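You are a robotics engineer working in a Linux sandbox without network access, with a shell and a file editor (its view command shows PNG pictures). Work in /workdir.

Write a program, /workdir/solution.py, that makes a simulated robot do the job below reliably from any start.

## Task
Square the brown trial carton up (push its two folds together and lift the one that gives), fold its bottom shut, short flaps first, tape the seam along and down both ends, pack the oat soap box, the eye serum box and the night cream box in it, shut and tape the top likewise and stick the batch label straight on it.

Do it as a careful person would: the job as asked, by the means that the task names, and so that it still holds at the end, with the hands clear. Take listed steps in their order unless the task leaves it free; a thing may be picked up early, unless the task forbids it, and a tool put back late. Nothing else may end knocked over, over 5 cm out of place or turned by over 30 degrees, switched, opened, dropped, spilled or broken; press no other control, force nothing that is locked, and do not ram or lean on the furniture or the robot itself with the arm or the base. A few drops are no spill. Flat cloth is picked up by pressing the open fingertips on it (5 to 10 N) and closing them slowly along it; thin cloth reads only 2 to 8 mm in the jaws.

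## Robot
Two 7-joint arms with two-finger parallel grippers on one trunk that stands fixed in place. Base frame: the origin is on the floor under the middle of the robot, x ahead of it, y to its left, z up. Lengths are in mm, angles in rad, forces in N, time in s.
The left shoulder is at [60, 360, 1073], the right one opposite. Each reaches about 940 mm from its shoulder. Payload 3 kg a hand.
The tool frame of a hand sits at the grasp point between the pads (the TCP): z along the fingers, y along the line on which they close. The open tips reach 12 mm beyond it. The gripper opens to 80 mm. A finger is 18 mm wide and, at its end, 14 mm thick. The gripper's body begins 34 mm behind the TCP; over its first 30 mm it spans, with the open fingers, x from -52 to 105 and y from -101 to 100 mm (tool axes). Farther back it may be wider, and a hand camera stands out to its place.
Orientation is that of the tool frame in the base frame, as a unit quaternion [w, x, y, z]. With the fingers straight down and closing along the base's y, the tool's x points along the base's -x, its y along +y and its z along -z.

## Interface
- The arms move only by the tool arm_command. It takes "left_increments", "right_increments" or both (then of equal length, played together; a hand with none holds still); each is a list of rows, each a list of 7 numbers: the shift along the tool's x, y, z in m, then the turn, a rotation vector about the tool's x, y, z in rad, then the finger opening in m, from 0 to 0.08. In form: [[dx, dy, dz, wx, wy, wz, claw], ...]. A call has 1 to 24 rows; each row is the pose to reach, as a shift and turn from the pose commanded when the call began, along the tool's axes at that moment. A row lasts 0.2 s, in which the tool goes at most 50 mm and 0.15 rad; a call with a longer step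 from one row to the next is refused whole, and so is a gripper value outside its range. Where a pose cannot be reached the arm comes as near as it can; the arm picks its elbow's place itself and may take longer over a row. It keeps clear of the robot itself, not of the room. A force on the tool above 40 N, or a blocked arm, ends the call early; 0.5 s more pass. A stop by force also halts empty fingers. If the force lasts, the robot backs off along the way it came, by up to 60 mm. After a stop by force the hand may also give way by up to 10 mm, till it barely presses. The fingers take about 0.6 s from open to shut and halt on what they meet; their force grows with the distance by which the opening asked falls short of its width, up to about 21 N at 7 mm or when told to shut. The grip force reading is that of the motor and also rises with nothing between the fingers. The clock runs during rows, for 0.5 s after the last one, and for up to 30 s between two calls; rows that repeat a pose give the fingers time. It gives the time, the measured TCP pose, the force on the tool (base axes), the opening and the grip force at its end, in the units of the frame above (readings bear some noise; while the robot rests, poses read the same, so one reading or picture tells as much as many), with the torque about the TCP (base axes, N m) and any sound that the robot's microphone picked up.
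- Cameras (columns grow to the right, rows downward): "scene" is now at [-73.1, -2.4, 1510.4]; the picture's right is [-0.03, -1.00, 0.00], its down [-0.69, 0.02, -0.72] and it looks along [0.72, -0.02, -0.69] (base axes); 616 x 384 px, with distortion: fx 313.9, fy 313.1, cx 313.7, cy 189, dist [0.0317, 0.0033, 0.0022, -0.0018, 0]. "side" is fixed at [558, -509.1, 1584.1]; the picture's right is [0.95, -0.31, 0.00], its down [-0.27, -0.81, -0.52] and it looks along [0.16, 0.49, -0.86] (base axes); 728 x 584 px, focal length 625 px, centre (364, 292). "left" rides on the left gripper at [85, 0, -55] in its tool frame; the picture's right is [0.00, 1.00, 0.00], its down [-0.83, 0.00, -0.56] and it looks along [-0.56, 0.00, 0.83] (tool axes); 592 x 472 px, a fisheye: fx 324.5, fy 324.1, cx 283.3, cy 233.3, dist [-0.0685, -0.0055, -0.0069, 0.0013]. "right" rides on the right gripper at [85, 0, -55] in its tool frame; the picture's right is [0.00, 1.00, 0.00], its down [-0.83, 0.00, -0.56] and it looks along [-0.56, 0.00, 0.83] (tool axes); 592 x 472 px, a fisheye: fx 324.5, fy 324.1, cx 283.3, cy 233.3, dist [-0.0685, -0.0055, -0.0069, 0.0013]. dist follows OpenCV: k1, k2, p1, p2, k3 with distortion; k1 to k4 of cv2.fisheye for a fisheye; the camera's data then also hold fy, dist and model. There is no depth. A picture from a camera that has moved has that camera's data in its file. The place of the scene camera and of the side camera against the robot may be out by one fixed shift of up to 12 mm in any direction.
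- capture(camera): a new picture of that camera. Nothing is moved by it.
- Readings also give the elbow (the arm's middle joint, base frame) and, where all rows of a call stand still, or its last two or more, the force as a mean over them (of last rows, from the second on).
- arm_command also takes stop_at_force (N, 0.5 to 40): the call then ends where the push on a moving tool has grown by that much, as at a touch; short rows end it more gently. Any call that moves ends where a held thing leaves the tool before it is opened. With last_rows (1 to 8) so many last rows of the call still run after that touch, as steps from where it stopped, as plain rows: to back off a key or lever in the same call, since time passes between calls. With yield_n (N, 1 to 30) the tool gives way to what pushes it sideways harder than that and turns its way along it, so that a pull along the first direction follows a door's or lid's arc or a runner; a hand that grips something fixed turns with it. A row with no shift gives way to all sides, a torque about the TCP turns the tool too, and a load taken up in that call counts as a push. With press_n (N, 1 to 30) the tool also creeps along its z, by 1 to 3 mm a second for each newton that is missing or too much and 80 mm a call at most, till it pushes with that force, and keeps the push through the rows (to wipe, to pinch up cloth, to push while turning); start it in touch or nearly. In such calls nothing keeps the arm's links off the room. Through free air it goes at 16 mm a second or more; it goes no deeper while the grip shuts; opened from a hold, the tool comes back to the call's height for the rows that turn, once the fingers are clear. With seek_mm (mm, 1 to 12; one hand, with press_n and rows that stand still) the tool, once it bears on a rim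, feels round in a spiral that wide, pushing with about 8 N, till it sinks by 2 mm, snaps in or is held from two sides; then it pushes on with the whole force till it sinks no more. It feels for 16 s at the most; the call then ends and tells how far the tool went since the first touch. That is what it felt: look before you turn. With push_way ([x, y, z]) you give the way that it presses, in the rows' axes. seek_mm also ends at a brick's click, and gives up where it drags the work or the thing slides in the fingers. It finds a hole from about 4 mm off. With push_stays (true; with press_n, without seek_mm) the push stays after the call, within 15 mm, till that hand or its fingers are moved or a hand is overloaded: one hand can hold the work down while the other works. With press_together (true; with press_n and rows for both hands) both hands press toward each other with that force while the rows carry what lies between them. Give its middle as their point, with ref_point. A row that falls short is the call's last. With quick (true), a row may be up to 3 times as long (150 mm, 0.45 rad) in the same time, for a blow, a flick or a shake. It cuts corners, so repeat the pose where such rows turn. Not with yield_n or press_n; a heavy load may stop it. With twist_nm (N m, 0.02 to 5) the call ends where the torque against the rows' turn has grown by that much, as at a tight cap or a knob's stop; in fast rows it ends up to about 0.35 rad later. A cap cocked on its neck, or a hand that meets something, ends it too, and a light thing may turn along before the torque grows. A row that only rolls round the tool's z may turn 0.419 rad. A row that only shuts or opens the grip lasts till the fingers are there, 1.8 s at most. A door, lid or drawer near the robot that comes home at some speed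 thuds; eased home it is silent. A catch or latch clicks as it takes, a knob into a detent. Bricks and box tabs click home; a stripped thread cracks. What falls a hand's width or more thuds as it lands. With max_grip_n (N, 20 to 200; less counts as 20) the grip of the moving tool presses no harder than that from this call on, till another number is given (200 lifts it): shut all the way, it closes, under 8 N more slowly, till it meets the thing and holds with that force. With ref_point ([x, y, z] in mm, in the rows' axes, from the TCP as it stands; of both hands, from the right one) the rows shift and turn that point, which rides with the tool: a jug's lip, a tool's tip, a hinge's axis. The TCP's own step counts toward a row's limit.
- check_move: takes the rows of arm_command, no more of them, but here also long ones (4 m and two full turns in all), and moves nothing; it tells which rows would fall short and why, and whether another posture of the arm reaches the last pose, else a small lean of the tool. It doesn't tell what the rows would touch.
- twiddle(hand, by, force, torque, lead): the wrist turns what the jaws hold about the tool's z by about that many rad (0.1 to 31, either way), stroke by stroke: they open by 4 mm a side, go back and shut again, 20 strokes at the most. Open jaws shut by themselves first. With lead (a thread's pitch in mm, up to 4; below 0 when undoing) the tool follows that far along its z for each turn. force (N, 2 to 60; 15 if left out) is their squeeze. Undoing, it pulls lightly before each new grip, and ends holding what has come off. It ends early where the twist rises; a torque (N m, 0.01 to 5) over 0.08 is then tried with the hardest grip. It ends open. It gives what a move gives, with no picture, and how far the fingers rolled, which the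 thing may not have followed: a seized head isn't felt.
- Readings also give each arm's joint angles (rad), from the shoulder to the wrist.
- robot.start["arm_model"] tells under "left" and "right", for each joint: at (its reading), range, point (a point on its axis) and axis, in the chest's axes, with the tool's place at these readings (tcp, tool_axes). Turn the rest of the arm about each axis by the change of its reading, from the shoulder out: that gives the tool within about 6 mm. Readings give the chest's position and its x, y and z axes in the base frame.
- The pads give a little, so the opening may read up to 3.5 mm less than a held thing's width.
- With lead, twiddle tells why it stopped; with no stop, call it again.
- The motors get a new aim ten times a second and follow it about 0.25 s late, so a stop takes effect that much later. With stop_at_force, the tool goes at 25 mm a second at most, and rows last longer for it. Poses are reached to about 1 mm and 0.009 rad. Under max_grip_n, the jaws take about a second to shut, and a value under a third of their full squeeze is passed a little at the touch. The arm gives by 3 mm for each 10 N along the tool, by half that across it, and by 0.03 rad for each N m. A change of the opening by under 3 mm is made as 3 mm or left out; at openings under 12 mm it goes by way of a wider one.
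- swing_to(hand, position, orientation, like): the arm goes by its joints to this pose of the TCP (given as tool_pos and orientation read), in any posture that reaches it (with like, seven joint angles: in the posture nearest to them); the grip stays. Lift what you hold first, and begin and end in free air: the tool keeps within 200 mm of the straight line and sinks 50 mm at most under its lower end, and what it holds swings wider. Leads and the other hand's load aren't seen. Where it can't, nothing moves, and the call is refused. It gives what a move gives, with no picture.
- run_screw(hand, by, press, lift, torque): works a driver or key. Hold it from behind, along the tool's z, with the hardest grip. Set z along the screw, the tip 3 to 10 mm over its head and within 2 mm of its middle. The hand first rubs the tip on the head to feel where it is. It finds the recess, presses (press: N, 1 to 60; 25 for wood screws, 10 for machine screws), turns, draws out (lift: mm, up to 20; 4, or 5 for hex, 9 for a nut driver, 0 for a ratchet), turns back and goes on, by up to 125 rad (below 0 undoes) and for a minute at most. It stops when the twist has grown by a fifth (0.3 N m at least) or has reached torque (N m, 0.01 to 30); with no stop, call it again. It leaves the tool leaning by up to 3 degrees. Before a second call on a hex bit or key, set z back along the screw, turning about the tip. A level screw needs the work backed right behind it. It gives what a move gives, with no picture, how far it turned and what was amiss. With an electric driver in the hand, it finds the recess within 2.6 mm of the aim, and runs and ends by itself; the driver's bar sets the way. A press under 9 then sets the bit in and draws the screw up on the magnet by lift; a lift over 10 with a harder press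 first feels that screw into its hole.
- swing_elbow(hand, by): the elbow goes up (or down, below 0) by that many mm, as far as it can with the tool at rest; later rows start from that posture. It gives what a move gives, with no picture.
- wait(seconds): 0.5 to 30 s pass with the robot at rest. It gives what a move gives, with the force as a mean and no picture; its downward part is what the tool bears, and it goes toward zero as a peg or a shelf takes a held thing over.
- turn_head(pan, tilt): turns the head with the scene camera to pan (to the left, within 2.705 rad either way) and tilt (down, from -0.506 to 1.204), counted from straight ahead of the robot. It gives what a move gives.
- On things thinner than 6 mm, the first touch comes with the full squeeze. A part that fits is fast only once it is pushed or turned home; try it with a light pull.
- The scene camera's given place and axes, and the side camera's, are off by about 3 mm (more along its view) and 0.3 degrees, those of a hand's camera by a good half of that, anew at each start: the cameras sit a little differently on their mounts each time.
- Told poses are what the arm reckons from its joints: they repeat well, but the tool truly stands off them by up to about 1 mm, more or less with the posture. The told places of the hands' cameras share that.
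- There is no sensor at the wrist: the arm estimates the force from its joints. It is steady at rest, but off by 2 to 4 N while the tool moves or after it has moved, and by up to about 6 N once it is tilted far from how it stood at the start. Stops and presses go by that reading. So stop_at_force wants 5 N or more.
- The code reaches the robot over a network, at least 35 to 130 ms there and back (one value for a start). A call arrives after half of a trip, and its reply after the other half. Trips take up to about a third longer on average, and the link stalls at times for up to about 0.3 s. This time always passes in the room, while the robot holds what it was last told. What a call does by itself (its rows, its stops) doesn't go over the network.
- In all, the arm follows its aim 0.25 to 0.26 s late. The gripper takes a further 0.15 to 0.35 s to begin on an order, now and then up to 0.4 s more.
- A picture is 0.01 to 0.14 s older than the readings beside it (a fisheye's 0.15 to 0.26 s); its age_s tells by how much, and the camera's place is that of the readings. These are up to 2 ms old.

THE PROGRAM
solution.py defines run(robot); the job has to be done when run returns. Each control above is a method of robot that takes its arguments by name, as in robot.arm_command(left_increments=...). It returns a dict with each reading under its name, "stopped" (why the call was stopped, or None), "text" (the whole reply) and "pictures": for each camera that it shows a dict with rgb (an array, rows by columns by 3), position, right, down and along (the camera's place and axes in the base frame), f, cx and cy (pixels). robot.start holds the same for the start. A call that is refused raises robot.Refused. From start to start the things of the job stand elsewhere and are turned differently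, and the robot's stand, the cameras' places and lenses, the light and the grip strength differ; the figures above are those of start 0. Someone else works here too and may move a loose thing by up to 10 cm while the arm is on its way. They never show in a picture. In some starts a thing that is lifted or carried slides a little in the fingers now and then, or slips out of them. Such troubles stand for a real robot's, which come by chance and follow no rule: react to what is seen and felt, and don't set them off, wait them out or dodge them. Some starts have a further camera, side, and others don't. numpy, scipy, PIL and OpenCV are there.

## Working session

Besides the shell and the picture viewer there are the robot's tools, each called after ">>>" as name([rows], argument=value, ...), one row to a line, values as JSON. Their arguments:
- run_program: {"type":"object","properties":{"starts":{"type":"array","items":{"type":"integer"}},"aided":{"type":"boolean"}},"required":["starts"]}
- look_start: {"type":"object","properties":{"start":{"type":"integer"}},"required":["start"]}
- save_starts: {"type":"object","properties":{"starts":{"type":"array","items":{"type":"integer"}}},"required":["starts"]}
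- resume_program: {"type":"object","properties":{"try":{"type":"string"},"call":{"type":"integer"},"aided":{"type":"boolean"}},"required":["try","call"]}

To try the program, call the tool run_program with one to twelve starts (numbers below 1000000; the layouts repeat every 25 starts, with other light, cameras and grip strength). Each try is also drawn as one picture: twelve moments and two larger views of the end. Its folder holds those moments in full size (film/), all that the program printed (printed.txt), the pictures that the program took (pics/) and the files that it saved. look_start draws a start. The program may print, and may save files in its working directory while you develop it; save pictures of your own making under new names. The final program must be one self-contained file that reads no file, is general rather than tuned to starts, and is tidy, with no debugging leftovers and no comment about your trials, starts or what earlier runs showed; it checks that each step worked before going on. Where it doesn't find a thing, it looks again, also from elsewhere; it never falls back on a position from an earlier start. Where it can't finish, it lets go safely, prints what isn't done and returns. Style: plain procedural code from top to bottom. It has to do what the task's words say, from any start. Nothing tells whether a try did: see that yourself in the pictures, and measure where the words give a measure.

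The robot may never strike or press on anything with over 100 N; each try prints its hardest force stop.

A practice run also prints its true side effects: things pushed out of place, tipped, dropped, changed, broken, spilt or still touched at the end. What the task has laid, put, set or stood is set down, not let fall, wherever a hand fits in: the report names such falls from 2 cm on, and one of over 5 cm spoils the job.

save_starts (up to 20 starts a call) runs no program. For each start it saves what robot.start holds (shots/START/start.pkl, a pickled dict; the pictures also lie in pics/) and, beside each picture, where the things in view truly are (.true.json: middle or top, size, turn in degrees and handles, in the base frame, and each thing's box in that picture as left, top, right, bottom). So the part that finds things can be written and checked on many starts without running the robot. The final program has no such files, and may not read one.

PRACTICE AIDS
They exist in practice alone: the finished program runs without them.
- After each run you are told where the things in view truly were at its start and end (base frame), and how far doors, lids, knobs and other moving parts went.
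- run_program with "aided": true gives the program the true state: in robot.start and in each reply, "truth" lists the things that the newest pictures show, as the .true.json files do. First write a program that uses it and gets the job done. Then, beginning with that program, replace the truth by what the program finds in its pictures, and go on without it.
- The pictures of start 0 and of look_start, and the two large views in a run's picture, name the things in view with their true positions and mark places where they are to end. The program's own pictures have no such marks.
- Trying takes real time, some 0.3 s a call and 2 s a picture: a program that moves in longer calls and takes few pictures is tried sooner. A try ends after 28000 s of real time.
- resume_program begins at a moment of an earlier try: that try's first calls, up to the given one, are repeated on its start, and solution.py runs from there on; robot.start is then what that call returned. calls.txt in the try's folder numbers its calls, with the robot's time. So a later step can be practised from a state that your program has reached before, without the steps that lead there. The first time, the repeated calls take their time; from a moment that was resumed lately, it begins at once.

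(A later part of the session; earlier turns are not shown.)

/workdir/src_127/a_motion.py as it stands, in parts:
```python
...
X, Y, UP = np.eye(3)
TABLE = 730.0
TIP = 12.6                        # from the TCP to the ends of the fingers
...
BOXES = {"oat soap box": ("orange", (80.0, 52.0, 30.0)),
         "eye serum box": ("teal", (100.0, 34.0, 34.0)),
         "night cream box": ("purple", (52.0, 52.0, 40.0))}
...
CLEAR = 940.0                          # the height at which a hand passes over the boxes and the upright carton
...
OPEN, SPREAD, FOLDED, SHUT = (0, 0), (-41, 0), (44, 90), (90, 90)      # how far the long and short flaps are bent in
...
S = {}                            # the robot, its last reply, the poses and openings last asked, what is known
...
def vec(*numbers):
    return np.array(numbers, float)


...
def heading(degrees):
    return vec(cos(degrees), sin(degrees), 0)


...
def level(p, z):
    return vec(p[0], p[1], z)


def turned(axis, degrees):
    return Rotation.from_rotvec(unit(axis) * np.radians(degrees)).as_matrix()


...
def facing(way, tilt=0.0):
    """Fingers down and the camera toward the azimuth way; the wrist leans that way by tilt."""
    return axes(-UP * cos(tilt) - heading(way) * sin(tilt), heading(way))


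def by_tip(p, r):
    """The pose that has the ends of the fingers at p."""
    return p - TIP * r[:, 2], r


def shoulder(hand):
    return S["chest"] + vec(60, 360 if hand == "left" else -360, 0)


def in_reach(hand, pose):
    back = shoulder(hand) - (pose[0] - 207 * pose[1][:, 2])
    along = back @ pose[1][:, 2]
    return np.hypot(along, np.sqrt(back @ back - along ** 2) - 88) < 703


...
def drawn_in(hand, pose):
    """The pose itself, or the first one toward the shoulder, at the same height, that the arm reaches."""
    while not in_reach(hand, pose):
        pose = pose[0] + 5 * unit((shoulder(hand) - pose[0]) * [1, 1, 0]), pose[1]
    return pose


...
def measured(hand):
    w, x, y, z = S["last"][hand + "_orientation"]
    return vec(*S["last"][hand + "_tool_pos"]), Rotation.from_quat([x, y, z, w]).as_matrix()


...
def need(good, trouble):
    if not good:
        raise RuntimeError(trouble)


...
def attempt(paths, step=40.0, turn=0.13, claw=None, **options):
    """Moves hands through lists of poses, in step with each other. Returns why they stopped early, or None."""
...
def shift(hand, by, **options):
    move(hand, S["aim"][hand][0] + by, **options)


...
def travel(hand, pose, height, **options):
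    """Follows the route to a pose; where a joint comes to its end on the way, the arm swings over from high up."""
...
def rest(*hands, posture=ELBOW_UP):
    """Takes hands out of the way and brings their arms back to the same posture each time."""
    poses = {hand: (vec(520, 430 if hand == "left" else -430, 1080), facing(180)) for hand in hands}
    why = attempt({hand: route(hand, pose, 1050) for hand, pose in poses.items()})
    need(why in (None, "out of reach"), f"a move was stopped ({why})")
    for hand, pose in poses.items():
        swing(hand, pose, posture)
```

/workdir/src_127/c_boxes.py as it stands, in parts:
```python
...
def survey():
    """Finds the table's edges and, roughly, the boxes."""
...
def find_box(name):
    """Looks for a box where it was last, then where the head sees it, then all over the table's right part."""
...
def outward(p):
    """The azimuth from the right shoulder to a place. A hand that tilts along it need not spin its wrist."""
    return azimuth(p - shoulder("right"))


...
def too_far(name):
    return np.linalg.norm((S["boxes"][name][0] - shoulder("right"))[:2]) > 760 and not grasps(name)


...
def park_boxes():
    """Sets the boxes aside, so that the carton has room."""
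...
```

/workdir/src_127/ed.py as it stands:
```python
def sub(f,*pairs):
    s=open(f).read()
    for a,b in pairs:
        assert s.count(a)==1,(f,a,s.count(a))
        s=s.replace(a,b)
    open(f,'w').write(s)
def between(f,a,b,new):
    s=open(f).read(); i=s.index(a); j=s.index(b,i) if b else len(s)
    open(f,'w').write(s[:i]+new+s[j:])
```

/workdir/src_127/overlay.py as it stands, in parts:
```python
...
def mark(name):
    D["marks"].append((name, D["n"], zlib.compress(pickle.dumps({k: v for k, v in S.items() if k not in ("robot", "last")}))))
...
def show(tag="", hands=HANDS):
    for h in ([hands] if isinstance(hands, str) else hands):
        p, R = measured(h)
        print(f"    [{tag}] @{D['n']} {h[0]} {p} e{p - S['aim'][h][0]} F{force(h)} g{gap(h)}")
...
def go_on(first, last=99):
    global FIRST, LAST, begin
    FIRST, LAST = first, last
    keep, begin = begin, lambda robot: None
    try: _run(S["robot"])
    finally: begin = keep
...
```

```bash
cd /workdir/src; cat c_boxes.py f_pack.py; cat ../runs/127_start711/calls.txt | cut -c1-230 | head -150 | tail -120
```

```text
# ---------------------------------------------------------------- the three boxes

def survey():
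    """Finds the table's edges and, roughly, the boxes."""
    rest(*HANDS)
    S["last"] = S["robot"].turn_head(pan=0.0, tilt=0.8)
    picture = snapshot("scene")
    S["front"], S["edge"] = table_edges(picture)
    need(480 < S["front"] < 680 and S["edge"] < -250, "the table's edges were not found")
    print("   table", S["front"], S["edge"])  #DEV
    for name, (_, size) in BOXES.items():
        near = spot_box(picture, name)
        if near is not None:
            S["boxes"][name] = level(near, TABLE), 0.0, size


def note_box(picture, name, near):
    box = locate_box(picture, name, near)
    if box is not None:
        S["boxes"][name] = box
    print("    box", name, box and (box[0][:2], round(box[1]), box[2][1]), "true", true(name))  #DEV
    return box


def find_box(name):
    """Looks for a box where it was last, then where the head sees it, then all over the table's right part."""
    sweep = [vec(x, S["edge"] + y, TABLE) for y in (120, 300, 480) for x in (660, 820)]
    height = CLEAR
    for near in [S["boxes"].get(name, [None])[0], "head", *sweep]:
        if isinstance(near, str):
            rest("right")
            near, height = spot_box(snapshot("scene"), name), 1010
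        if near is not None and note_box(look_down("right", near, height), name, near):
            return S["boxes"][name]
    raise RuntimeError(f"the {name} was not found")


def other_boxes(name):
    carton = [(*S["carton"], (LENGTH, WIDTH + 100, 178))] if "carton" in S else []
    return [box for other, box in S["boxes"].items() if other != name] + carton


def opening_for(box):
    return min(80.0, box[2][1] + 24)


def clearance(name, pose):
    """The room that the open right hand has at a pose, to the table and to the other boxes."""
    points = hand_points(pose, opening_for(S["boxes"][name]))
    return min(room(points, other_boxes(name)), 2 * (points[:, 2].min() - TABLE))


def grasps(name):
    """Ways to take a box across its width, the handiest first, as (pose, the same pose with the pads upright)."""
    p, yaw, size = S["boxes"][name]
    found = []
    for way, tilt, aside, off in itertools.product(yaw + np.arange(0, 360, 90 if size[0] == size[1] else 180),
                                                   range(-40, 31, 10), range(-18, 19, 6), (0, -0.25, 0.25)):
        at = p + UP * (size[2] - 9 + 0.1 * abs(tilt)) + heading(way) * off * size[0]
        pose = at, turned(heading(way), aside) @ facing(way, tilt)
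        if can_take("right", pose) and can_take("right", drawn_back(pose, 110)):
            spare = clearance(name, pose)
            cost = abs(tilt) / 4 + abs(aside) + 24 * abs(off) + abs(roll_of("right", pose)[0]) / 30
            found += [(cost + 3 * max(0, 12 - spare), pose, (at, facing(way, tilt)))] * int(spare > 2)
    return [(pose, upright) for _, pose, upright in sorted(found, key=lambda entry: entry[0])]


def holds_box(name):
    return abs(gap("right") - S["boxes"][name][2][1] + 1.5) < 4.5


def take_box(name, choose):
    """Picks a box up with the grasp that choose() names. Returns what choose() planned, or None if it failed."""
    box = S["boxes"][name]
    for _ in range(3):
        plan = choose(name)
        if plan is None:
            return None
        travel("right", drawn_back(plan[0], 110), CLEAR, claw=opening_for(box))
        before, box = box, note_box(snapshot("right"), name, box[0])
        if box is None:
            return None
        if np.linalg.norm(box[0] - before[0]) < 15 and abs(wrap(box[1] - before[1], 90)) < 10:
            break
    plan = choose(name)
    if plan is None:
        return None
    travel("right", drawn_back(plan[0], 60), 0, step=20)
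    if not feel("right", plan[0][0], 7):
        attempt({"right": [plan[0]]}, claw=box[2][1] - 7)
        if holds_box(name) and not attempt({"right": [(plan[0][0] + 48 * UP, plan[0][1])]}, step=12):
            if holds_box(name):
                print("    grip", S["last"]["right_gripper_force"])  #DEV
                S["held"]["right"] = name, plan[0]
                return plan
    release_box(name)
    return None


def release_box(name):
    S["held"]["right"] = None
    move("right", claw=opening_for(S["boxes"][name]))
    move("right", drawn_back(S["aim"]["right"], 110)[0], step=25)


def outward(p):
    """The azimuth from the right shoulder to a place. A hand that tilts along it need not spin its wrist."""
    return azimuth(p - shoulder("right"))


def own_places(name):
    """Where a box is to wait, in a row along the table's right edge."""
    return [vec(S["front"] + PARKED[name] + more, S["edge"] + 62, TABLE) for more in (0, 8, -8)]


def spare_places(name):
    """Places beside that row, those with the most room first."""
    places = [vec(S["front"] + x, S["edge"] + y, TABLE) for x in range(80, 221, 35) for y in (160, 200, 240)]
    return sorted(places, key=lambda place: -room(place[None] + 20 * UP, other_boxes(name)))


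def parked(name):
    p, yaw, size = S["boxes"][name]
    askew = wrap(yaw - outward(p), 90 if size[0] == size[1] else 180)
    return np.abs(p - own_places(name)[0]).max() < 16 and abs(askew) < 15


def parking(name, places):
    """A grasp for a box, the pose that sets it down at the first of these places that will do, and that place."""
    p, yaw, size = S["boxes"][name]
    body = lattice(-size[0] / 2, size[0] / 2, -size[1] / 2, size[1] / 2, 0, size[2])
    ways = grasps(name)
    for place in places:
        for pose, (at, upright) in ways if room(body + place, other_boxes(name)) > 10 else []:
            way = azimuth(upright[:, 0])
            for turn in (turned(UP, outward(place) + 180 - way), turned(UP, outward(place) - way)):
                put = place + turn @ (at - p), turn @ upright
                if can_take("right", put) and clearance(name, put) > 8:
                    return pose, put, place
    return None


def pull_box(name):
    """Presses the fingertips on a box and draws it toward the shoulder."""
    p, yaw, size = S["boxes"][name]
    out = heading(outward(p))
    top, r = by_tip(p + 14 * out + UP * (size[2] + 6), facing(outward(p), -40))
    travel("right", drawn_in("right", (top + 50 * UP, r)), CLEAR, claw=0)
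    if feel("right", top - 8 * UP):
        low = S["aim"]["right"][0] - 4 * UP
        attempt({"right": [(low, r), (low - 80 * out, r)]}, step=8)
        S["boxes"][name] = p - 80 * out, yaw, size
    shift("right", 90 * UP, step=20)


def too_far(name):
    return np.linalg.norm((S["boxes"][name][0] - shoulder("right"))[:2]) > 760 and not grasps(name)


def move_box(name, places):
    """Moves a box to one of these places, and notes where it then lies."""
    if too_far(name):
        pull_box(name)
        find_box(name)
    plan = take_box(name, lambda name: parking(name, places))
    if plan:
        _, put, place = plan
        print("    park", name, plan[0][0], "lean", plan[0][1][:, 2] * 57, "->", place)  #DEV
        if not attempt({"right": route("right", (put[0] + 15 * UP, put[1]), put[0][2] + 48)}, step=25):
            attempt({"right": [(put[0] - 2 * UP, put[1])]}, step=5, stop_at_force=6)
            S["boxes"][name] = place, outward(place), S["boxes"][name][2]
        release_box(name)
    if not note_box(snapshot("right"), name, S["boxes"][name][0]):
        find_box(name)


def free_box(name):
    """Moves a box to a spare place, and before it the box next to it where that is in the hand's way."""
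    others = sorted(set(S["boxes"]) - {name}, key=lambda other: room(S["boxes"][name][0][None], [S["boxes"][other]]))
    if others and not too_far(name) and not parking(name, spare_places(name)):
        move_box(others[0], spare_places(others[0]))
    move_box(name, spare_places(name))


def park_boxes():
    """Sets the boxes aside, so that the carton has room."""
    for name in BOXES:
        find_box(name)
    for k in range(14):
        waiting = sorted((name for name in BOXES if not parked(name)), key=lambda name: S["boxes"][name][0][1])
        if not waiting:
            return rest("right")
        name = next((name for name in waiting if parking(name, own_places(name))), None)
        if name:
            move_box(name, own_places(name))
        else:
            free_box(waiting[k % len(waiting)])
    raise RuntimeError("the boxes could not be set aside")


# ---------------------------------------------------------------- packing

def stowing(name):
    """A grasp with which the hand can follow a box down into the carton, or None."""
    p, yaw, size = S["boxes"][name]
    _, out, reach, tilt, _ = STOWED[name]
    for way in sorted(wrap(yaw + np.arange(0, 360, 90 if size[0] == size[1] else 180)), key=abs):
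        pose = p + UP * (size[2] + 1) - heading(way) * (out - reach), facing(way, tilt)
        if can_take("right", pose) and can_take("right", drawn_back(pose, 110)) and clearance(name, pose) > 2:
            return (pose,)
    return None


def over_box(name, height):
    """The pose over a box that has the fingers straight down."""
    p = S["boxes"][name][0]
    return drawn_in("right", (level(p, height), facing(outward(p))))


def stow(name):
    """Carries the box in the right hand low over the table to the carton, lifts it in and sets it down.

    A box that meets the rim is moved toward the seam, and one that meets another box away from it.
    """
    side, _, reach, tilt, floor = STOWED[name]
    size, r = S["boxes"][name][2], facing(S["carton"][1] + side * 90, tilt)
    beside = vec(730, -220, TABLE + size[2] + 85)
    if abs(azimuth(S["aim"]["right"][1][:, 0])) < 45:
        move("right", *over_box(name, beside[2]), step=25)
    if S["aim"]["right"][0][1] < beside[1]:
        move("right", beside, step=25)
        travel("right", (level(beside, 975), r), 0, step=25)
    height = 975
    for tries_left in range(3, -1, -1):
        p = on_carton(0, side * reach, floor + size[2] + 1)
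        travel("right", (level(p, height), r), height, step=30)
        if not feel("right", p + 30 * UP, 10):
            feel("right", p)
        show("set", "right")  #DEV
        z = measured("right")[0][2]
        if z < (p[2] + 12 if tries_left else UPRIGHT - 6):
            move("right", claw=size[1] + 16)
            S["held"]["right"] = None
            return move("right", level(p, 975), step=20)
        height, reach = z + 12, reach + (4 if z < UPRIGHT - 6 else -4)
    raise RuntimeError(f"the {name} does not go down into the carton")


def shows_inside(name):
    middle, yaw = S["carton"]
    view = chart(snapshot("right"), level(middle, TABLE + 40), heading(yaw), heading(yaw + 90), (104, 70), 1.5)
    print("    inside", name, [int(part.sum() * 2.25) for part in patches(view, tinted(view, BOXES[name][0]), 0, 60)])  #DEV
    return bool(patches(view, tinted(view, BOXES[name][0]), 0, 450))


def pack(name):
    for _ in range(6):
        place_for_work(UPRIGHT, SPREAD)
        if shows_inside(name):
            del S["boxes"][name]
            return
        travel("right", over_box(name, 975), 975)
        if take_box(name, stowing):
            stow(name)
        else:
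            find_box(name)
            if not stowing(name) and parking(name, own_places(name)):
                move_box(name, own_places(name))
            elif not stowing(name):
                free_box(name)
    raise RuntimeError(f"the {name} could not be packed")
21 30.9 s arm_command
22 33.7 s arm_command
23 35.4 s arm_command
24 36.6 s arm_command
25 38.2 s arm_command
26 39.3 s wait
27 39.4 s capture
28 44.3 s arm_command
29 45.4 s wait
30 45.5 s capture
31 48.0 s arm_command
32 51.0 s arm_command
33 52.9 s arm_command
34 54.3 s arm_command
35 58.0 s arm_command
36 59.6 s arm_command
37 61.0 s arm_command
38 62.6 s arm_command
39 63.7 s wait
40 63.8 s capture
41 68.9 s arm_command
42 70.0 s wait
43 70.1 s capture
44 72.0 s arm_command
45 75.0 s arm_command
46 76.3 s arm_command
47 77.5 s arm_command
48 79.1 s arm_command
49 80.2 s wait
50 80.3 s capture
51 84.6 s arm_command
52 87.3 s arm_command
53 88.1 s arm_command
54 89.9 s arm_command
55 91.3 s arm_command
56 95.1 s arm_command
57 100.5 s arm_command
58 102.3 s arm_command
59 103.1 s swing_to
60 104.2 s swing_to
61 106.8 s arm_command
62 107.9 s wait
63 108.0 s capture
64 110.9 s arm_command
65 112.0 s wait
66 112.1 s capture
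67 114.8 s arm_command
68 115.9 s wait
69 116.0 s capture
70 122.0 s arm_command
71 124.4 s arm_command
72 127.5 s arm_command
73 128.3 s arm_command
74 130.1 s arm_command
75 131.3 s arm_command
76 135.2 s arm_command
77 140.6 s arm_command
78 142.4 s arm_command
79 143.2 s swing_to
80 144.2 s swing_to
81 146.8 s arm_command
82 147.9 s wait
83 148.0 s capture
84 150.8 s arm_command
85 152.0 s wait
86 152.1 s capture
87 154.7 s arm_command
88 155.8 s wait
89 155.9 s capture
90 161.9 s arm_command
91 164.3 s arm_command
92 167.1 s arm_command
93 167.9 s arm_command
94 169.7 s arm_command
95 170.7 s arm_command
96 174.5 s arm_command
97 179.9 s arm_command
98 181.7 s arm_command
99 182.5 s swing_to
100 183.8 s swing_to
101 186.4 s arm_command
102 187.6 s wait
103 187.7 s capture
104 190.3 s arm_command
105 191.4 s wait
106 191.5 s capture
107 194.2 s arm_command
108 195.3 s wait
109 195.4 s capture
110 201.4 s arm_command
111 203.7 s arm_command
112 206.4 s arm_command
113 207.2 s arm_command
114 209.0 s arm_command
115 210.4 s arm_command
116 214.2 s arm_command
117 219.6 s arm_command
118 221.4 s arm_command
119 222.3 s swing_to
120 223.4 s swing_to
121 226.0 s arm_command
122 227.1 s wait
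123 227.2 s capture
124 230.0 s arm_command
125 231.1 s wait
126 231.2 s capture
127 233.9 s arm_command
128 235.0 s wait
129 235.1 s capture
130 241.1 s arm_command
131 243.5 s arm_command
132 246.5 s arm_command
133 247.3 s arm_command
134 249.1 s arm_command
135 250.5 s arm_command
136 254.3 s arm_command
137 259.7 s arm_command
138 261.5 s arm_command
139 262.4 s swing_to
140 263.4 s swing_to
```

View /workdir/runs/127_start711/film.png

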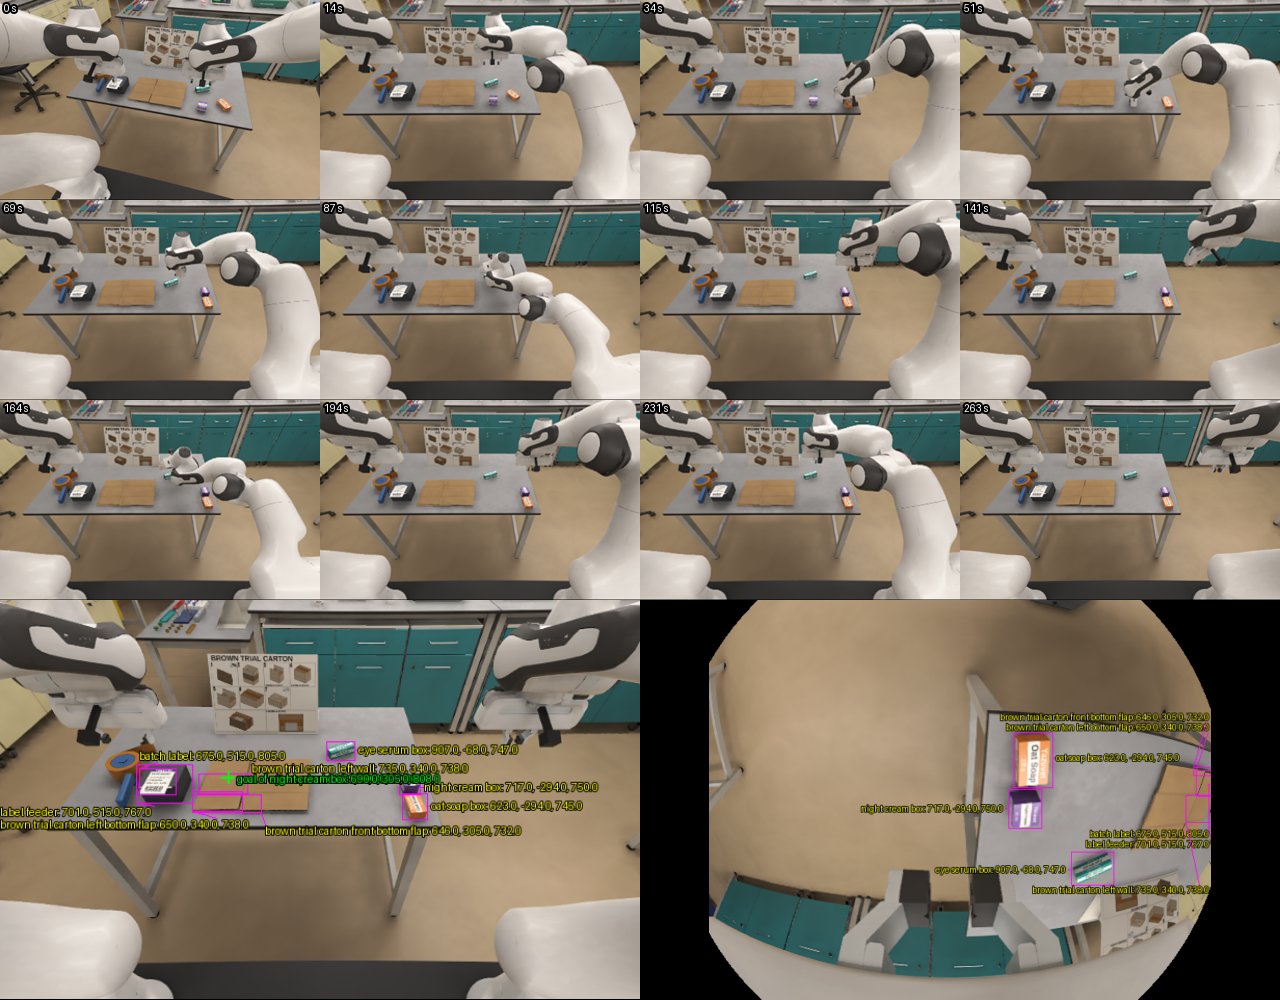

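View /workdir/runs/127_start714/film.png

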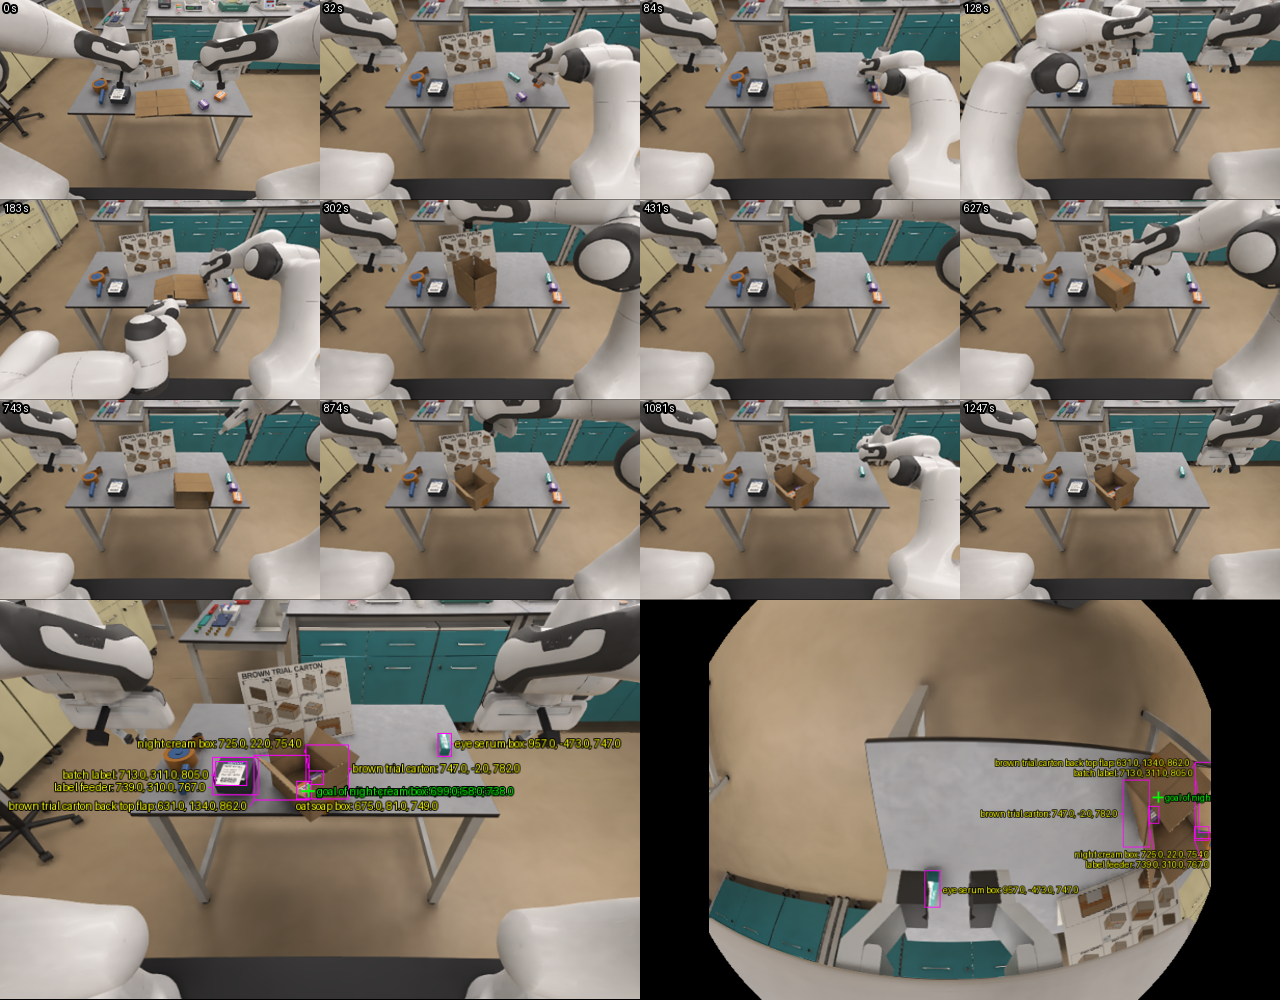

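```bash
cd /workdir; ls runs/127_start714/pics | grep png | tail -50 | tr '\n' ' '; sed -n '395,480p' runs/127_start714/calls.txt | tr '\n' ';'; cat src/off.py; cat src/arms.py
```

```text
155_right.png 158_right.png 170_right.png 188_right.png 192_right.png 218_right.png 221_right.png 224_scene.png 227_left.png 230_scene.png 233_left.png 242_left.png 256_right.png 310_right.png 312_right.png 316_right.png 321_left.png 327_right.png 345_right.png 361_right.png 377_right.png 380_right.png 391_right.png 409_right.png 412_right.png 414_right.png 418_right.png 437_right.png 439_right.png 442_right.png 444_right.png 448_right.png 465_right.png 467_right.png 470_right.png 472_right.png 476_right.png 486_right.png 501_right.png 503_right.png 508_right.png 524_right.png 526_right.png 531_right.png 547_right.png 549_right.png 554_right.png 570_right.png 572_right.png 577_right.png 395 954.0 s arm_command;396 955.1 s wait;397 955.3 s capture;398 957.4 s arm_command;399 960.4 s arm_command;400 961.7 s arm_command;401 963.1 s arm_command;402 964.6 s arm_command;403 967.6 s arm_command;404 970.2 s arm_command;405 973.7 s arm_command;406 979.1 s arm_command;407 981.6 s arm_command;408 983.4 s arm_command;409 984.6 s arm_command;410 987.4 s arm_command;411 990.9 s arm_command;412 992.0 s wait;413 992.1 s capture;414 993.4 s wait;415 993.5 s capture;416 995.4 s arm_command;417 996.5 s wait;418 996.7 s capture;419 997.9 s wait;420 998.0 s capture;421 1003.0 s arm_command;422 1006.3 s arm_command;423 1007.5 s wait;424 1007.7 s capture;425 1010.4 s arm_command;426 1013.4 s arm_command;427 1014.7 s arm_command;428 1015.9 s arm_command;429 1017.6 s arm_command;430 1023.0 s arm_command;431 1024.3 s arm_command;432 1025.4 s wait;433 1025.5 s capture;434 1031.5 s arm_command;435 1033.3 s arm_command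;436 1035.6 s arm_command;437 1036.8 s arm_command;438 1038.7 s arm_command;439 1039.7 s arm_command;440 1043.4 s arm_command;441 1048.8 s arm_command;442 1050.1 s arm_command;443 1050.9 s swing_to;444 1052.7 s swing_to;445 1058.2 s arm_command;446 1060.2 s arm_command;447 1061.3 s wait;448 1061.5 s capture;449 1062.7 s wait;450 1062.8 s capture;451 1067.3 s arm_command;452 1072.7 s arm_command;453 1073.7 s arm_command;454 1075.0 s wait;455 1075.1 s capture;456 1081.0 s arm_command;457 1082.5 s arm_command;458 1084.7 s arm_command;459 1085.5 s arm_command;460 1087.4 s arm_command;461 1088.5 s arm_command;462 1092.3 s arm_command;463 1097.7 s arm_command;464 1098.9 s arm_command;465 1099.8 s swing_to;466 1101.2 s swing_to;467 1106.6 s arm_command;468 1108.6 s arm_command;469 1109.8 s wait;470 1109.9 s capture;471 1111.1 s wait;472 1111.3 s capture;473 1115.7 s arm_command;474 1121.1 s arm_command;475 1122.2 s arm_command;476 1123.3 s wait;477 1123.4 s capture;478 1129.5 s arm_command;479 1131.0 s arm_command;480 1133.4 s arm_command;import json,glob,pickle,sys,time
for f in sorted(glob.glob('/workdir/src/[a-z]_*.py')): exec(''.join(l for l in open(f) if not l.rstrip().endswith('#DEV')))
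sys.path.insert(0,'/workdir/dev')
from PIL import Image, ImageDraw
from sheet import sheet
from tools_truth import truth
np.set_printoptions(precision=1, suppress=True, linewidth=200)
S['chest']=vec(0,0,1073)
def load(path):
    path=path.replace('.png','')
    p=json.load(open(path+'.json'))
    for k in ('position','right','down','along','dist'):
        if k in p: p[k]=np.array(p[k],float)
    p['rgb']=np.array(Image.open(path+'.png').convert('RGB'))
    return with_grey(p)
def pics(run,cam=''):
    return [x for x in sorted(glob.glob(f'/workdir/runs/{run}*/pics/*{cam}.png'),key=lambda x:int(x.split('/')[-1].split('_')[0])) if '/000_' not in x]
def drawn(picture,view,masks=(),k=1):
    rgb=colours_at(picture,view['points'])[0].copy(); rgb[~view['seen']]//=2
    rgb=cv2.resize(rgb,None,fx=k,fy=k)
    for m,c in zip(masks,((0,255,0),(255,0,255),(0,255,255))):
        cv2.drawContours(rgb,cv2.findContours((cv2.resize(m.astype(np.float32),None,fx=k,fy=k)>0.5).astype(np.uint8),cv2.RETR_LIST,cv2.CHAIN_APPROX_NONE)[0],-1,c,1)
    return Image.fromarray(rgb)
def tile(ims,cols,out='/tmp/a.png'):
    w,h=max(i.width for i in ims),max(i.height for i in ims)
    im=Image.new('RGB',(w*cols,h*((len(ims)+cols-1)//cols)))
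    for i,a in enumerate(ims): im.paste(a,(w*(i%cols),h*(i//cols)))
    im.save(out)
def shots(run,cam):
    """(picture, truth) of a run's own captures with one camera, for runs from scratch"""
    T=[(n,d) for n,c,d in pickle.load(open(glob.glob(f'/workdir/runs/{run}*/state.pkl')[0],'rb'))[2] if c==cam]
    P=pics(run,cam); assert len(P)==len(T),(len(P),len(T))
    for f,(n,d) in zip(P,T): yield n,load(f),d
exec(open('/workdir/src/off.py').read())
exec(open('/workdir/dev/kin.py').read())
S['model']=pickle.load(open('/workdir/shots/0/start.pkl','rb'))['arm_model']
def spheres(hand,q):
    p,r,pts,ways=forward(hand,q)
    W=pts[5]; f=unit(W-pts[3]); inward=ways[5]*(-1 if hand=='left' else 1); z=r[:,2]; F=p-207*z
    return [('plate',W+85*inward,50),('fore',W-120*f+75*inward,42),('fore2',W-250*f,60),('W',W,55),('F',F,55),('top',F-45*z,48),('fl',F+75*z,46),('elbow',pts[3],75)]
def arm_gap(ql,qr):
    return min((round(np.linalg.norm(a[1]-b[1])-a[2]-b[2]),a[0],b[0]) for a in spheres('left',ql) for b in spheres('right',qr))
def track(hand,q,poses):
    """follows poses with least joint motion; returns the joint path or the index that fails"""
    out=[]; at=forward(hand,q)[:2]
    for k,goal in enumerate(poses):
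        n=int(max(1,np.linalg.norm(goal[0]-at[0])/25,Rotation.from_matrix(at[1].T@goal[1]).magnitude()/0.1))
        for i in range(n):
            q2=inverse(hand,*blend(at,goal,(i+1)/n),q)
            if q2 is None: return out+[None]
            q=q2
        at=goal; out.append(q)
    return out
def swivel(hand,q,deg):
    p,r,pts,ways=forward(hand,q)
    def ang(q):
        pts=forward(hand,q)[2]; ax=unit(pts[5]-pts[0]); e=pts[3]-pts[0]; e-=ax*(e@ax); up=unit(UP-ax*ax[2]); out=np.cross(up,ax)*(1 if hand=='left' else -1)
        return np.degrees(np.arctan2(e@out,e@up))
    if deg is None: return ang(q)
    q=np.array(q,float)
    for _ in range(400):
        if abs(ang(q)-deg)<0.7: break
        h,_,pts,ways=forward(hand,q); J=np.vstack([np.cross(ways,h-pts).T/300,ways.T]); n=np.linalg.svd(J)[2][-1]*0.02
        c=[inverse(hand,p,r,q+s*n) for s in (1,-1)]; c=[x for x in c if x is not None]
        if not c: break
        q=min(c,key=lambda x:abs(ang(x)-deg))
    return q
deg=lambda q: None if q is None else np.round(np.degrees(q)).astype(int)
REST={h:(vec(520,430 if h=='left' else -430,1080),facing(180)) for h in HANDS}
def rest_q(hand,sw): return swivel(hand,inverse(hand,*REST[hand],np.radians([-8,-14,0,133,0,61,-9])),sw)
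def go(hand,q,pose,height):
    S['aim']={hand:forward(hand,q)[:2]}
    return track(hand,q,route(hand,pose,height))[-1]

from scipy.spatial import cKDTree
GUN=np.vstack([lattice(-23,106,-11,11,-34,0),lattice(-190,-20,-35,20,8,13),lattice(-200,-176,-45,-20,-45,10)]+[vec(-84+55*cos(a),25.5+55*sin(a),z)[None] for a in range(0,360,15) for z in (-41,-15,8)])
def clouds(hand,q,opening,gun=False):
    p,r=forward(hand,q)[:2]; pts=hand_points((p,r),opening)
    return np.vstack([pts,p+GUN@r.T]) if gun else pts
def full_gap(ql,qr,ol=22,orr=80,gun=True):
    a,b=clouds('left',ql,ol,gun),clouds('right',qr,orr)
    d=cKDTree(a).query(b)[0].min()
    e=min((np.linalg.norm(a-c,axis=1).min()-r,n) for n,c,r in spheres('right',qr)); f=min((np.linalg.norm(b-c,axis=1).min()-r,n) for n,c,r in spheres('left',ql))
    return round(d),(round(e[0]),e[1]),(round(f[0]),f[1]),arm_gap(ql,qr)
HOME={h:inverse(h,*REST[h],ELBOW_OUT) for h in HANDS}
```

```bash
cd /workdir/src; cat > /tmp/t2.txt <<'EOF'
survey()
for name in BOXES: find_box(name)
mark("found")
sh = shoulder("right")
for roll in (0, 90, -90):
  for tilt in (35, 42, 48, 55):
    r = facing(2, -tilt) @ turned(UP, roll)
    try:
        travel("right", by_tip(level(sh + 820 * heading(2), 790), r), 900, claw=0)
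    except RuntimeError as e:
        print("no", roll, tilt, e); continue
    attempt({"right": [by_tip(level(sh + 870 * heading(2), 770), r)]}, step=10)
    why = attempt({"right": [by_tip(level(sh + 925 * heading(2), 770), r)]}, step=3)
    p, R = measured("right"); tip = p + TIP * R[:, 2]
    back = sh - (p - 207 * R[:, 2]); along = back @ R[:, 2]
    print("REACH", roll, tilt, why, round(np.linalg.norm((tip - sh)[:2]), 1), round(tip[2], 1), "tilt", round(np.degrees(np.arccos(-R[2, 2])), 1), "W", round(np.hypot(along, np.sqrt(back @ back - along ** 2) - 88), 1), np.round(np.degrees(S["last"]["right_joint angles"])))
    attempt({"right": [by_tip(level(sh + 820 * heading(2), 800), r)]}, step=20)
rest("right")
EOF
PEEK=0 ./mk.py dev "$(cat /tmp/t2.txt)"
```

```text
(no output)
```

>>> resume_program(try="127_start711", call=60, aided=true)

```text
start 711: the program ran to its end; ended at 254 s after 66 calls; force stops 4, the hardest at 40 N; side effects: none; picture: runs/128_start711/film.png
truly, at the start (base frame, mm): brown trial carton middle [735.0, 305.0, 732.0], turned -90.0 degrees; oat soap box middle [692.0, -212.0, 745.0], turned 38.0 degrees; brown trial carton inside top [690.0, 305.0, 808.0], turned -90.0 degrees; eye serum box middle [817.0, -70.0, 747.0], turned 119.0 degrees; night cream box middle [639.0, -77.0, 750.0], turned 87.0 degrees; batch label middle [675.0, 515.0, 805.0], turned -90.0 degrees; brown trial carton right bottom flap middle [650.0, 120.0, 734.0], turned to -0.0 degrees (shut 90.0, open 0.0); brown trial carton back bottom flap middle [646.0, 155.0, 741.0], turned to 0.0 degrees (shut 90.0, open 0.0); brown trial carton back wall middle [735.0, 155.0, 741.0], turned to 178.0 degrees (shut 90.0, open 0.0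); brown trial carton left bottom flap middle [650.0, 340.0, 738.0], turned to 0.0 degrees (shut 90.0, open 0.0); brown trial carton front bottom flap middle [646.0, 305.0, 732.0], turned to 0.0 degrees (shut 90.0, open 0.0); brown trial carton back top flap middle [824.0, 155.0, 741.0], turned to 0.0 degrees (shut 90.0, open 0.0); label feeder middle [701.0, 515.0, 767.0], turned -90.0 degrees
truly, at the end (base frame, mm): brown trial carton middle [735.0, 305.0, 732.0], turned -90.0 degrees; oat soap box middle [623.0, -294.0, 745.0], turned 7.0 degrees; brown trial carton inside top [690.0, 305.0, 808.0], turned -90.0 degrees; eye serum box middle [907.0, -68.0, 747.0], turned 117.0 degrees; night cream box middle [756.0, -284.0, 750.0], turned 6.0 degrees; batch label middle [675.0, 515.0, 805.0], turned -90.0 degrees; label feeder middle [701.0, 515.0, 767.0], turned -90.0 degrees; brown trial carton left bottom flap middle [650.0, 340.0, 738.0], turned to 0.0 degrees (shut 90.0, open 0.0); brown trial carton front bottom flap middle [646.0, 305.0, 732.0], turned to 0.0 degrees (shut 90.0, open 0.0); brown trial carton left wall middle [735.0, 340.0, 738.0], turned to 2.0 degrees (shut 90.0, open 0.0)
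truly, parts that move: brown trial carton right bottom flap turns from 90 (shut) to 0 (open) degrees: -0 at the start, -0 to -0 on the way, -0 at the end; brown trial carton back bottom flap turns from 90 (shut) to 0 (open) degrees: 0 at the start, 0 to 0 on the way, 0 at the end; brown trial carton back wall turns from 90 (shut) to 0 (open) degrees: 178 at the start, 178 to 178 on the way, 178 at the end; brown trial carton left bottom flap turns from 90 (shut) to 0 (open) degrees: 0 at the start, 0 to 0 on the way, 0 at the end; brown trial carton front bottom flap turns from 90 (shut) to 0 (open) degrees: 0 at the start, 0 to 0 on the way, 0 at the end; brown trial carton back top flap turns from 90 (shut) to 0 (open) degrees: 0 at the start, 0 to 0 on the way, 0 at the end; brown trial carton left wall turns from 90 (shut) to 0 (open) degrees: 2 at the start, 2 to 2 on the way, 2 at the end; brown trial carton front top flap turns from 90 (shut) to 0 (open) degrees: 0 at the start, 0 to 0 on the way, 0 at the end
REACH -90 55 stopped in row 4 (right hand): the force on the tool passed its limit at 40 N (the readings are from after the stop); the commanded pose is now the measured one 855.3 779.9 tilt 53.9 W 66END @66 t=253.5 real=94
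```

```bash
cd /workdir; cat runs/128_start711/log.txt | cut -c1-220
```

```text
   table 559.0 -356.0
    box oat soap box (array([ 624.1, -294. ]), 6, 52.0) true ([623.0, -294.0, 745.0], 7.0, 0)
    box eye serum box (array([910.5, -68.7]), 116, 34.0) true ([907.0, -68.0, 747.0], 117.0, 0)
    box night cream box (array([ 718.9, -294. ]), 5, 52.0) true ([717.0, -294.0, 750.0], 6.0, 0)
   !! 18 ['right hand out of reach, approached as far as the arm can: row 11 (row 11: the arm is stretched; short by 6.0 mm and 0.0 rad)']
REACH 0 35 out of reach 895.4 770.2 tilt 34.9 W 718.7 [  -3.   92.   19.   23.  -24.   31. -175.]
   !! 22 ['right hand out of reach, approached as far as the arm can: row 13 (row 13: the arm is stretched; short by 4.0 mm and 0.0 rad)']
REACH 0 42 out of reach 903.5 770.5 tilt 42.0 W 718.9 [  -2.   92.   14.   26.  -21.   21. -173.]
   !! 26 ['right hand out of reach, approached as far as the arm can: row 14 (row 14: the arm is stretched; short by 4.0 mm and 0.0 rad)']
REACH 0 48 out of reach 906.4 771.3 tilt 48.1 W 718.9 [   1.   91.    1.   32.   -3.   10. -178.]
   !! 29 stopped in row 6 (right hand): the arm was blocked; the commanded pose is now the measured one
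   !! 30 ['right hand out of reach, approached as far as the arm can: row 14 (row 14: the arm is stretched; short by 5.0 mm and 0.0 rad)']
REACH 0 55 out of reach 904.9 770.7 tilt 54.9 W 718.8 [   1.   94.    2.   31.   -6.    1. -177.]
   !! 34 ['right hand out of reach, approached as far as the arm can: row 10 (row 10: the arm is stretched; short by 3.0 mm and 0.0 rad)']
REACH 90 35 out of reach 895.6 769.9 tilt 35.0 W 718.8 [  7.  90. -17.  26.  23.  30. -96.]
   !! 38 ['right hand out of reach, approached as far as the arm can: row 13 (row 13: the arm is stretched; short by 4.0 mm and 0.0 rad)']
REACH 90 42 out of reach 903.8 770.3 tilt 42.0 W 719.3 [  3.  91.  -3.  28.   4.  19. -91.]
   !! 42 ['right hand out of reach, approached as far as the arm can: row 14 (row 14: the arm is stretched; short by 4.0 mm and 0.0 rad)']
REACH 90 48 out of reach 906.5 770.4 tilt 48.0 W 719.2 [  2.  94.   1.  26.  -2.  12. -89.]
   !! 45 stopped in row 5 (right hand): the force on the tool passed its limit at 40 N (the readings are from after the stop); the commanded pose is now the me
   !! 46 stopped in row 7 (right hand): the force on the tool passed its limit at 40 N (the readings are from after the stop); the commanded pose is now the me
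REACH 90 55 stopped in row 7 (right hand): the force on the tool passed its limit at 40 N (the readings are from after the stop); the commanded pose is now the measured one 865.5 779.1 tilt 54.1 W 678.5 [  2.  74.   1.  
   !! 51 ['right hand out of reach, approached as far as the arm can: row 11 (row 11: the arm is stretched; short by 5.0 mm and 0.0 rad)']
REACH -90 35 out of reach 895.8 770.6 tilt 34.9 W 719.0 [  7.  90. -18.  27.  24.  30.  84.]
   !! 55 ['right hand out of reach, approached as far as the arm can: row 13 (row 13: the arm is stretched; short by 3.0 mm and 0.0 rad)']
REACH -90 42 out of reach 903.6 770.4 tilt 41.6 W 719.4 [ 4. 91. -7. 28. 10. 20. 87.]
   !! 59 ['right hand out of reach, approached as far as the arm can: row 14 (row 14: the arm is stretched; short by 5.0 mm and 0.0 rad)']
REACH -90 48 out of reach 906.9 771.4 tilt 48.3 W 719.2 [ 3. 94. -4. 25.  7. 12. 87.]
   !! 62 stopped in row 5 (right hand): the force on the tool passed its limit at 40 N (the readings are from after the stop); the commanded pose is now the me
   !! 63 stopped in row 4 (right hand): the force on the tool passed its limit at 40 N (the readings are from after the stop); the commanded pose is now the me
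REACH -90 55 stopped in row 4 (right hand): the force on the tool passed its limit at 40 N (the readings are from after the stop); the commanded pose is now the measured one 855.3 779.9 tilt 53.9 W 668.6 [  1.  72.   5. 
END @66 t=253.5 real=94
```

```bash
cd /workdir/src; PYTHONPATH=. python3 - <<'EOF'
from ed import *
sub('a_motion.py', ('''def in_reach(hand, pose):
    back = shoulder(hand) - (pose[0] - 207 * pose[1][:, 2])
    along = back @ pose[1][:, 2]
    return np.hypot(along, np.sqrt(back @ back - along ** 2) - 88) < 703
''', '''def in_reach(hand, pose, stretch=703):
    """Tells whether the wrist stays within stretch of the shoulder. At 719 the arm is straight."""
    back = shoulder(hand) - (pose[0] - 207 * pose[1][:, 2])
    along = back @ pose[1][:, 2]
    return np.hypot(along, np.sqrt(back @ back - along ** 2) - 88) < stretch
'''))
s = open('c_boxes.py').read()
a, b = s.index('def pull_box(name):'), s.index('def too_far(name):')
s = s[:a] + '''def pulling(name):
    """The pose in which the fingertips touch a far box's top, and the stroke that then brings it nearest.

    The stroke heads for where the top goes on beyond the fingertips, so that the box does not tip.
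    """
    p, yaw, size = S["boxes"][name]
    r, found = facing(outward(p), -44), []
    for x, y in itertools.product(*[np.arange(3 - side / 2, side / 2 - 2, 4) for side in size[:2]]):
        spot = p + turned(UP, yaw) @ vec(x, y, size[2])
        pose = by_tip(spot + 9 * r[:, 0], r)
        for way in map(heading, range(0, 360, 8) if in_reach("right", (pose[0] - 6 * UP, r), 717.5) else []):
            inside = (vec(*size) / 2 - np.abs((vec(spot, spot + 22 * way) - p) @ turned(UP, yaw)))[:, :2].min()
            if inside > 2 and (p + 70 * way)[1] > S["edge"] + 45:
                found.append((min(inside, 14) / 30 - way @ heading(outward(p)), pose, 70 * way))
    need(found, f"the {name} lies out of reach")
    return max(found, key=lambda entry: entry[0])[1:]


def pull_box(name):
    """Presses the fingertips on a box and draws it nearer."""
    (top, r), stroke = pulling(name)
    travel("right", drawn_in("right", (top + 50 * UP, r)), CLEAR, claw=0)
    if "force" in (attempt({"right": [(top + 12 * UP, r), (top - 6 * UP, r)]}, step=5, stop_at_force=5) or ""):
        low = S["aim"]["right"][0] - 2 * UP
        show("on top", "right")  #DEV
        attempt({"right": [(low, r), (low + stroke, r)]}, step=8)
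        show("drawn", "right"); print("    stroke", stroke)  #DEV
        p, yaw, size = S["boxes"][name]
        S["boxes"][name] = p + stroke, yaw, size
    shift("right", 90 * UP, step=20)


''' + s[b:]
open('c_boxes.py', 'w').write(s)
EOF
cat > /tmp/t3.txt <<'EOF'
survey()
park_boxes()
EOF
cat trace.txt; PEEK=0 ./mk.py dev "$(cat /tmp/t3.txt)"
```

```text
fetch_carton pop_open bend_square tumble slide_by_flap slide_by_ends take_gun tack_flaps tape_seam lay_gun_down take_box stow
tip_gun_over
pull_gun
```

>>> resume_program(try="127_start711", call=60, aided=true)

```text
start 711: the program ran to its end; ended at 224 s after 62 calls; force stops 0; side effects: none; picture: runs/129_start711/film.png
truly, at the start (base frame, mm): brown trial carton middle [735.0, 305.0, 732.0], turned -90.0 degrees; oat soap box middle [692.0, -212.0, 745.0], turned 38.0 degrees; brown trial carton inside top [690.0, 305.0, 808.0], turned -90.0 degrees; eye serum box middle [817.0, -70.0, 747.0], turned 119.0 degrees; night cream box middle [639.0, -77.0, 750.0], turned 87.0 degrees; batch label middle [675.0, 515.0, 805.0], turned -90.0 degrees; brown trial carton right bottom flap middle [650.0, 120.0, 734.0], turned to -0.0 degrees (shut 90.0, open 0.0); brown trial carton back bottom flap middle [646.0, 155.0, 741.0], turned to 0.0 degrees (shut 90.0, open 0.0); brown trial carton back wall middle [735.0, 155.0, 741.0], turned to 178.0 degrees (shut 90.0, open 0.0); brown trial carton left bottom flap middle [650.0, 340.0, 738.0], turned to 0.0 degrees (shut 90.0, open 0.0); brown trial carton front bottom flap middle [646.0, 305.0, 732.0], turned to 0.0 degrees (shut 90.0, open 0.0); brown trial carton back top flap middle [824.0, 155.0, 741.0], turned to 0.0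 degrees (shut 90.0, open 0.0); label feeder middle [701.0, 515.0, 767.0], turned -90.0 degrees
truly, at the end (base frame, mm): brown trial carton middle [735.0, 305.0, 732.0], turned -90.0 degrees; oat soap box middle [623.0, -294.0, 745.0], turned 7.0 degrees; brown trial carton inside top [690.0, 305.0, 808.0], turned -90.0 degrees; eye serum box middle [822.0, -293.0, 747.0], turned 5.0 degrees; night cream box middle [717.0, -294.0, 750.0], turned 6.0 degrees; batch label middle [675.0, 515.0, 805.0], turned -90.0 degrees; label feeder middle [701.0, 515.0, 767.0], turned -90.0 degrees; brown trial carton left bottom flap middle [650.0, 340.0, 738.0], turned to 0.0 degrees (shut 90.0, open 0.0); brown trial carton front bottom flap middle [646.0, 305.0, 732.0], turned to 0.0 degrees (shut 90.0, open 0.0); brown trial carton left wall middle [735.0, 340.0, 738.0], turned to 2.0 degrees (shut 90.0, open 0.0)
truly, parts that move: brown trial carton right bottom flap turns from 90 (shut) to 0 (open) degrees: -0 at the start, -0 to -0 on the way, -0 at the end; brown trial carton back bottom flap turns from 90 (shut) to 0 (open) degrees: 0 at the start, 0 to 0 on the way, 0 at the end; brown trial carton back wall turns from 90 (shut) to 0 (open) degrees: 178 at the start, 178 to 178 on the way, 178 at the end; brown trial carton left bottom flap turns from 90 (shut) to 0 (open) degrees: 0 at the start, 0 to 0 on the way, 0 at the end; brown trial carton front bottom flap turns from 90 (shut) to 0 (open) degrees: 0 at the start, 0 to 0 on the way, 0 at the end; brown trial carton back top flap turns from 90 (shut) to 0 (open) degrees: 0 at the start, 0 to 0 on the way, 0 at the end; brown trial carton left wall turns from 90 (shut) to 0 (open) degrees: 2 at the start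, 2 to 2 on the way, 2 at the end; brown trial carton right top flap turns from 90 (shut) to 0 (open) degrees: -0 at the start, -0 to -0 on the way, -0 at the end
    box eye serum box (array([ 824.9, -293. ]), 5, 34.0) true ([822.0, -293.0, 747.0], 5.0, 0)
END @62 t=224.1 real=94
```

```bash
cd /workdir; cat runs/129_start711/log.txt | cut -c1-220
```

```text
   table 559.0 -356.0
    box oat soap box (array([ 624.5, -293.9]), 6, 52.0) true ([623.0, -294.0, 745.0], 7.0, 0)
    box eye serum box (array([910.2, -69.1]), 116, 34.0) true ([907.0, -68.0, 747.0], 117.0, 0)
    box night cream box (array([ 719.3, -293.9]), 5, 52.0) true ([717.0, -294.0, 750.0], 6.0, 0)
    [on top] @17 r [898.1 -55.1 778.8] e[-0.6  0.4 -0. ] F[ 0.6 -1.6 -0.1] g0.0
    [drawn] @18 r [836.8 -22.2 778.5] e[-0.1  0.4  1.7] F[ 3.2 -0.9  2.7] g0.0
    stroke [-61.8  32.9   0. ]
    box eye serum box (array([848.8, -34.1]), 117, 34.0) true ([846.0, -34.0, 747.0], 117.0, 0)
> take_box @23 t=146
    box eye serum box (array([848.8, -34. ]), 117, 34.0) true ([846.0, -34.0, 747.0], 117.0, 0)
    [on top] @28 r [853.3 -25.4 778.9] e[ 0.   0.4 -0. ] F[-0.1 -0.3 -0.3] g0.0
    [drawn] @29 r [785.  -41.  778.5] e[ 0.2 -0.6  1.6] F[ 3.2 -1.2  0.6] g0.0
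    stroke [-68.5 -14.6   0. ]
    box eye serum box (array([784.7, -47.9]), 118, 34.0) true ([780.0, -49.0, 747.0], 118.0, 0)
> take_box @34 t=172
    box eye serum box (array([782.1, -49.3]), 118, 34.0) true ([780.0, -49.0, 747.0], 118.0, 0)
    grip 20.4
    park eye serum box [782.1 -49.3 755. ] lean [  5.3   2.8 -56.7] -> [ 639. -116.  730.]
    box eye serum box (array([ 641.1, -114.9]), 23, 34.0) true ([639.0, -115.0, 747.0], 23.0, 0)
> take_box @47 t=197
    box eye serum box (array([ 640.5, -115. ]), 23, 34.0) true ([639.0, -115.0, 747.0], 23.0, 0)
    grip 20.5
    park eye serum box [ 640.5 -115.   755. ] lean [  0.   0. -57.] -> [ 824. -294.  730.]
    box eye serum box (array([ 824.9, -293. ]), 5, 34.0) true ([822.0, -293.0, 747.0], 5.0, 0)
END @62 t=224.1 real=94
```

```bash
cd /workdir/src; cat > /tmp/t4.txt <<'EOF'
survey()
S["boxes"] = {k: v for k, v in S["boxes"].items() if k == "eye serum box"}
S["boxes"]["eye serum box"] = vec(857, -470, TABLE), -8.0, BOXES["eye serum box"][1]
S["carton"] = vec(699, 58, TABLE), 39.0; S["flaps"] = SPREAD
go_on(13, 15)
EOF
PEEK=0 ./mk.py dev "$(cat /tmp/t4.txt)"
```

```text
(no output)
```

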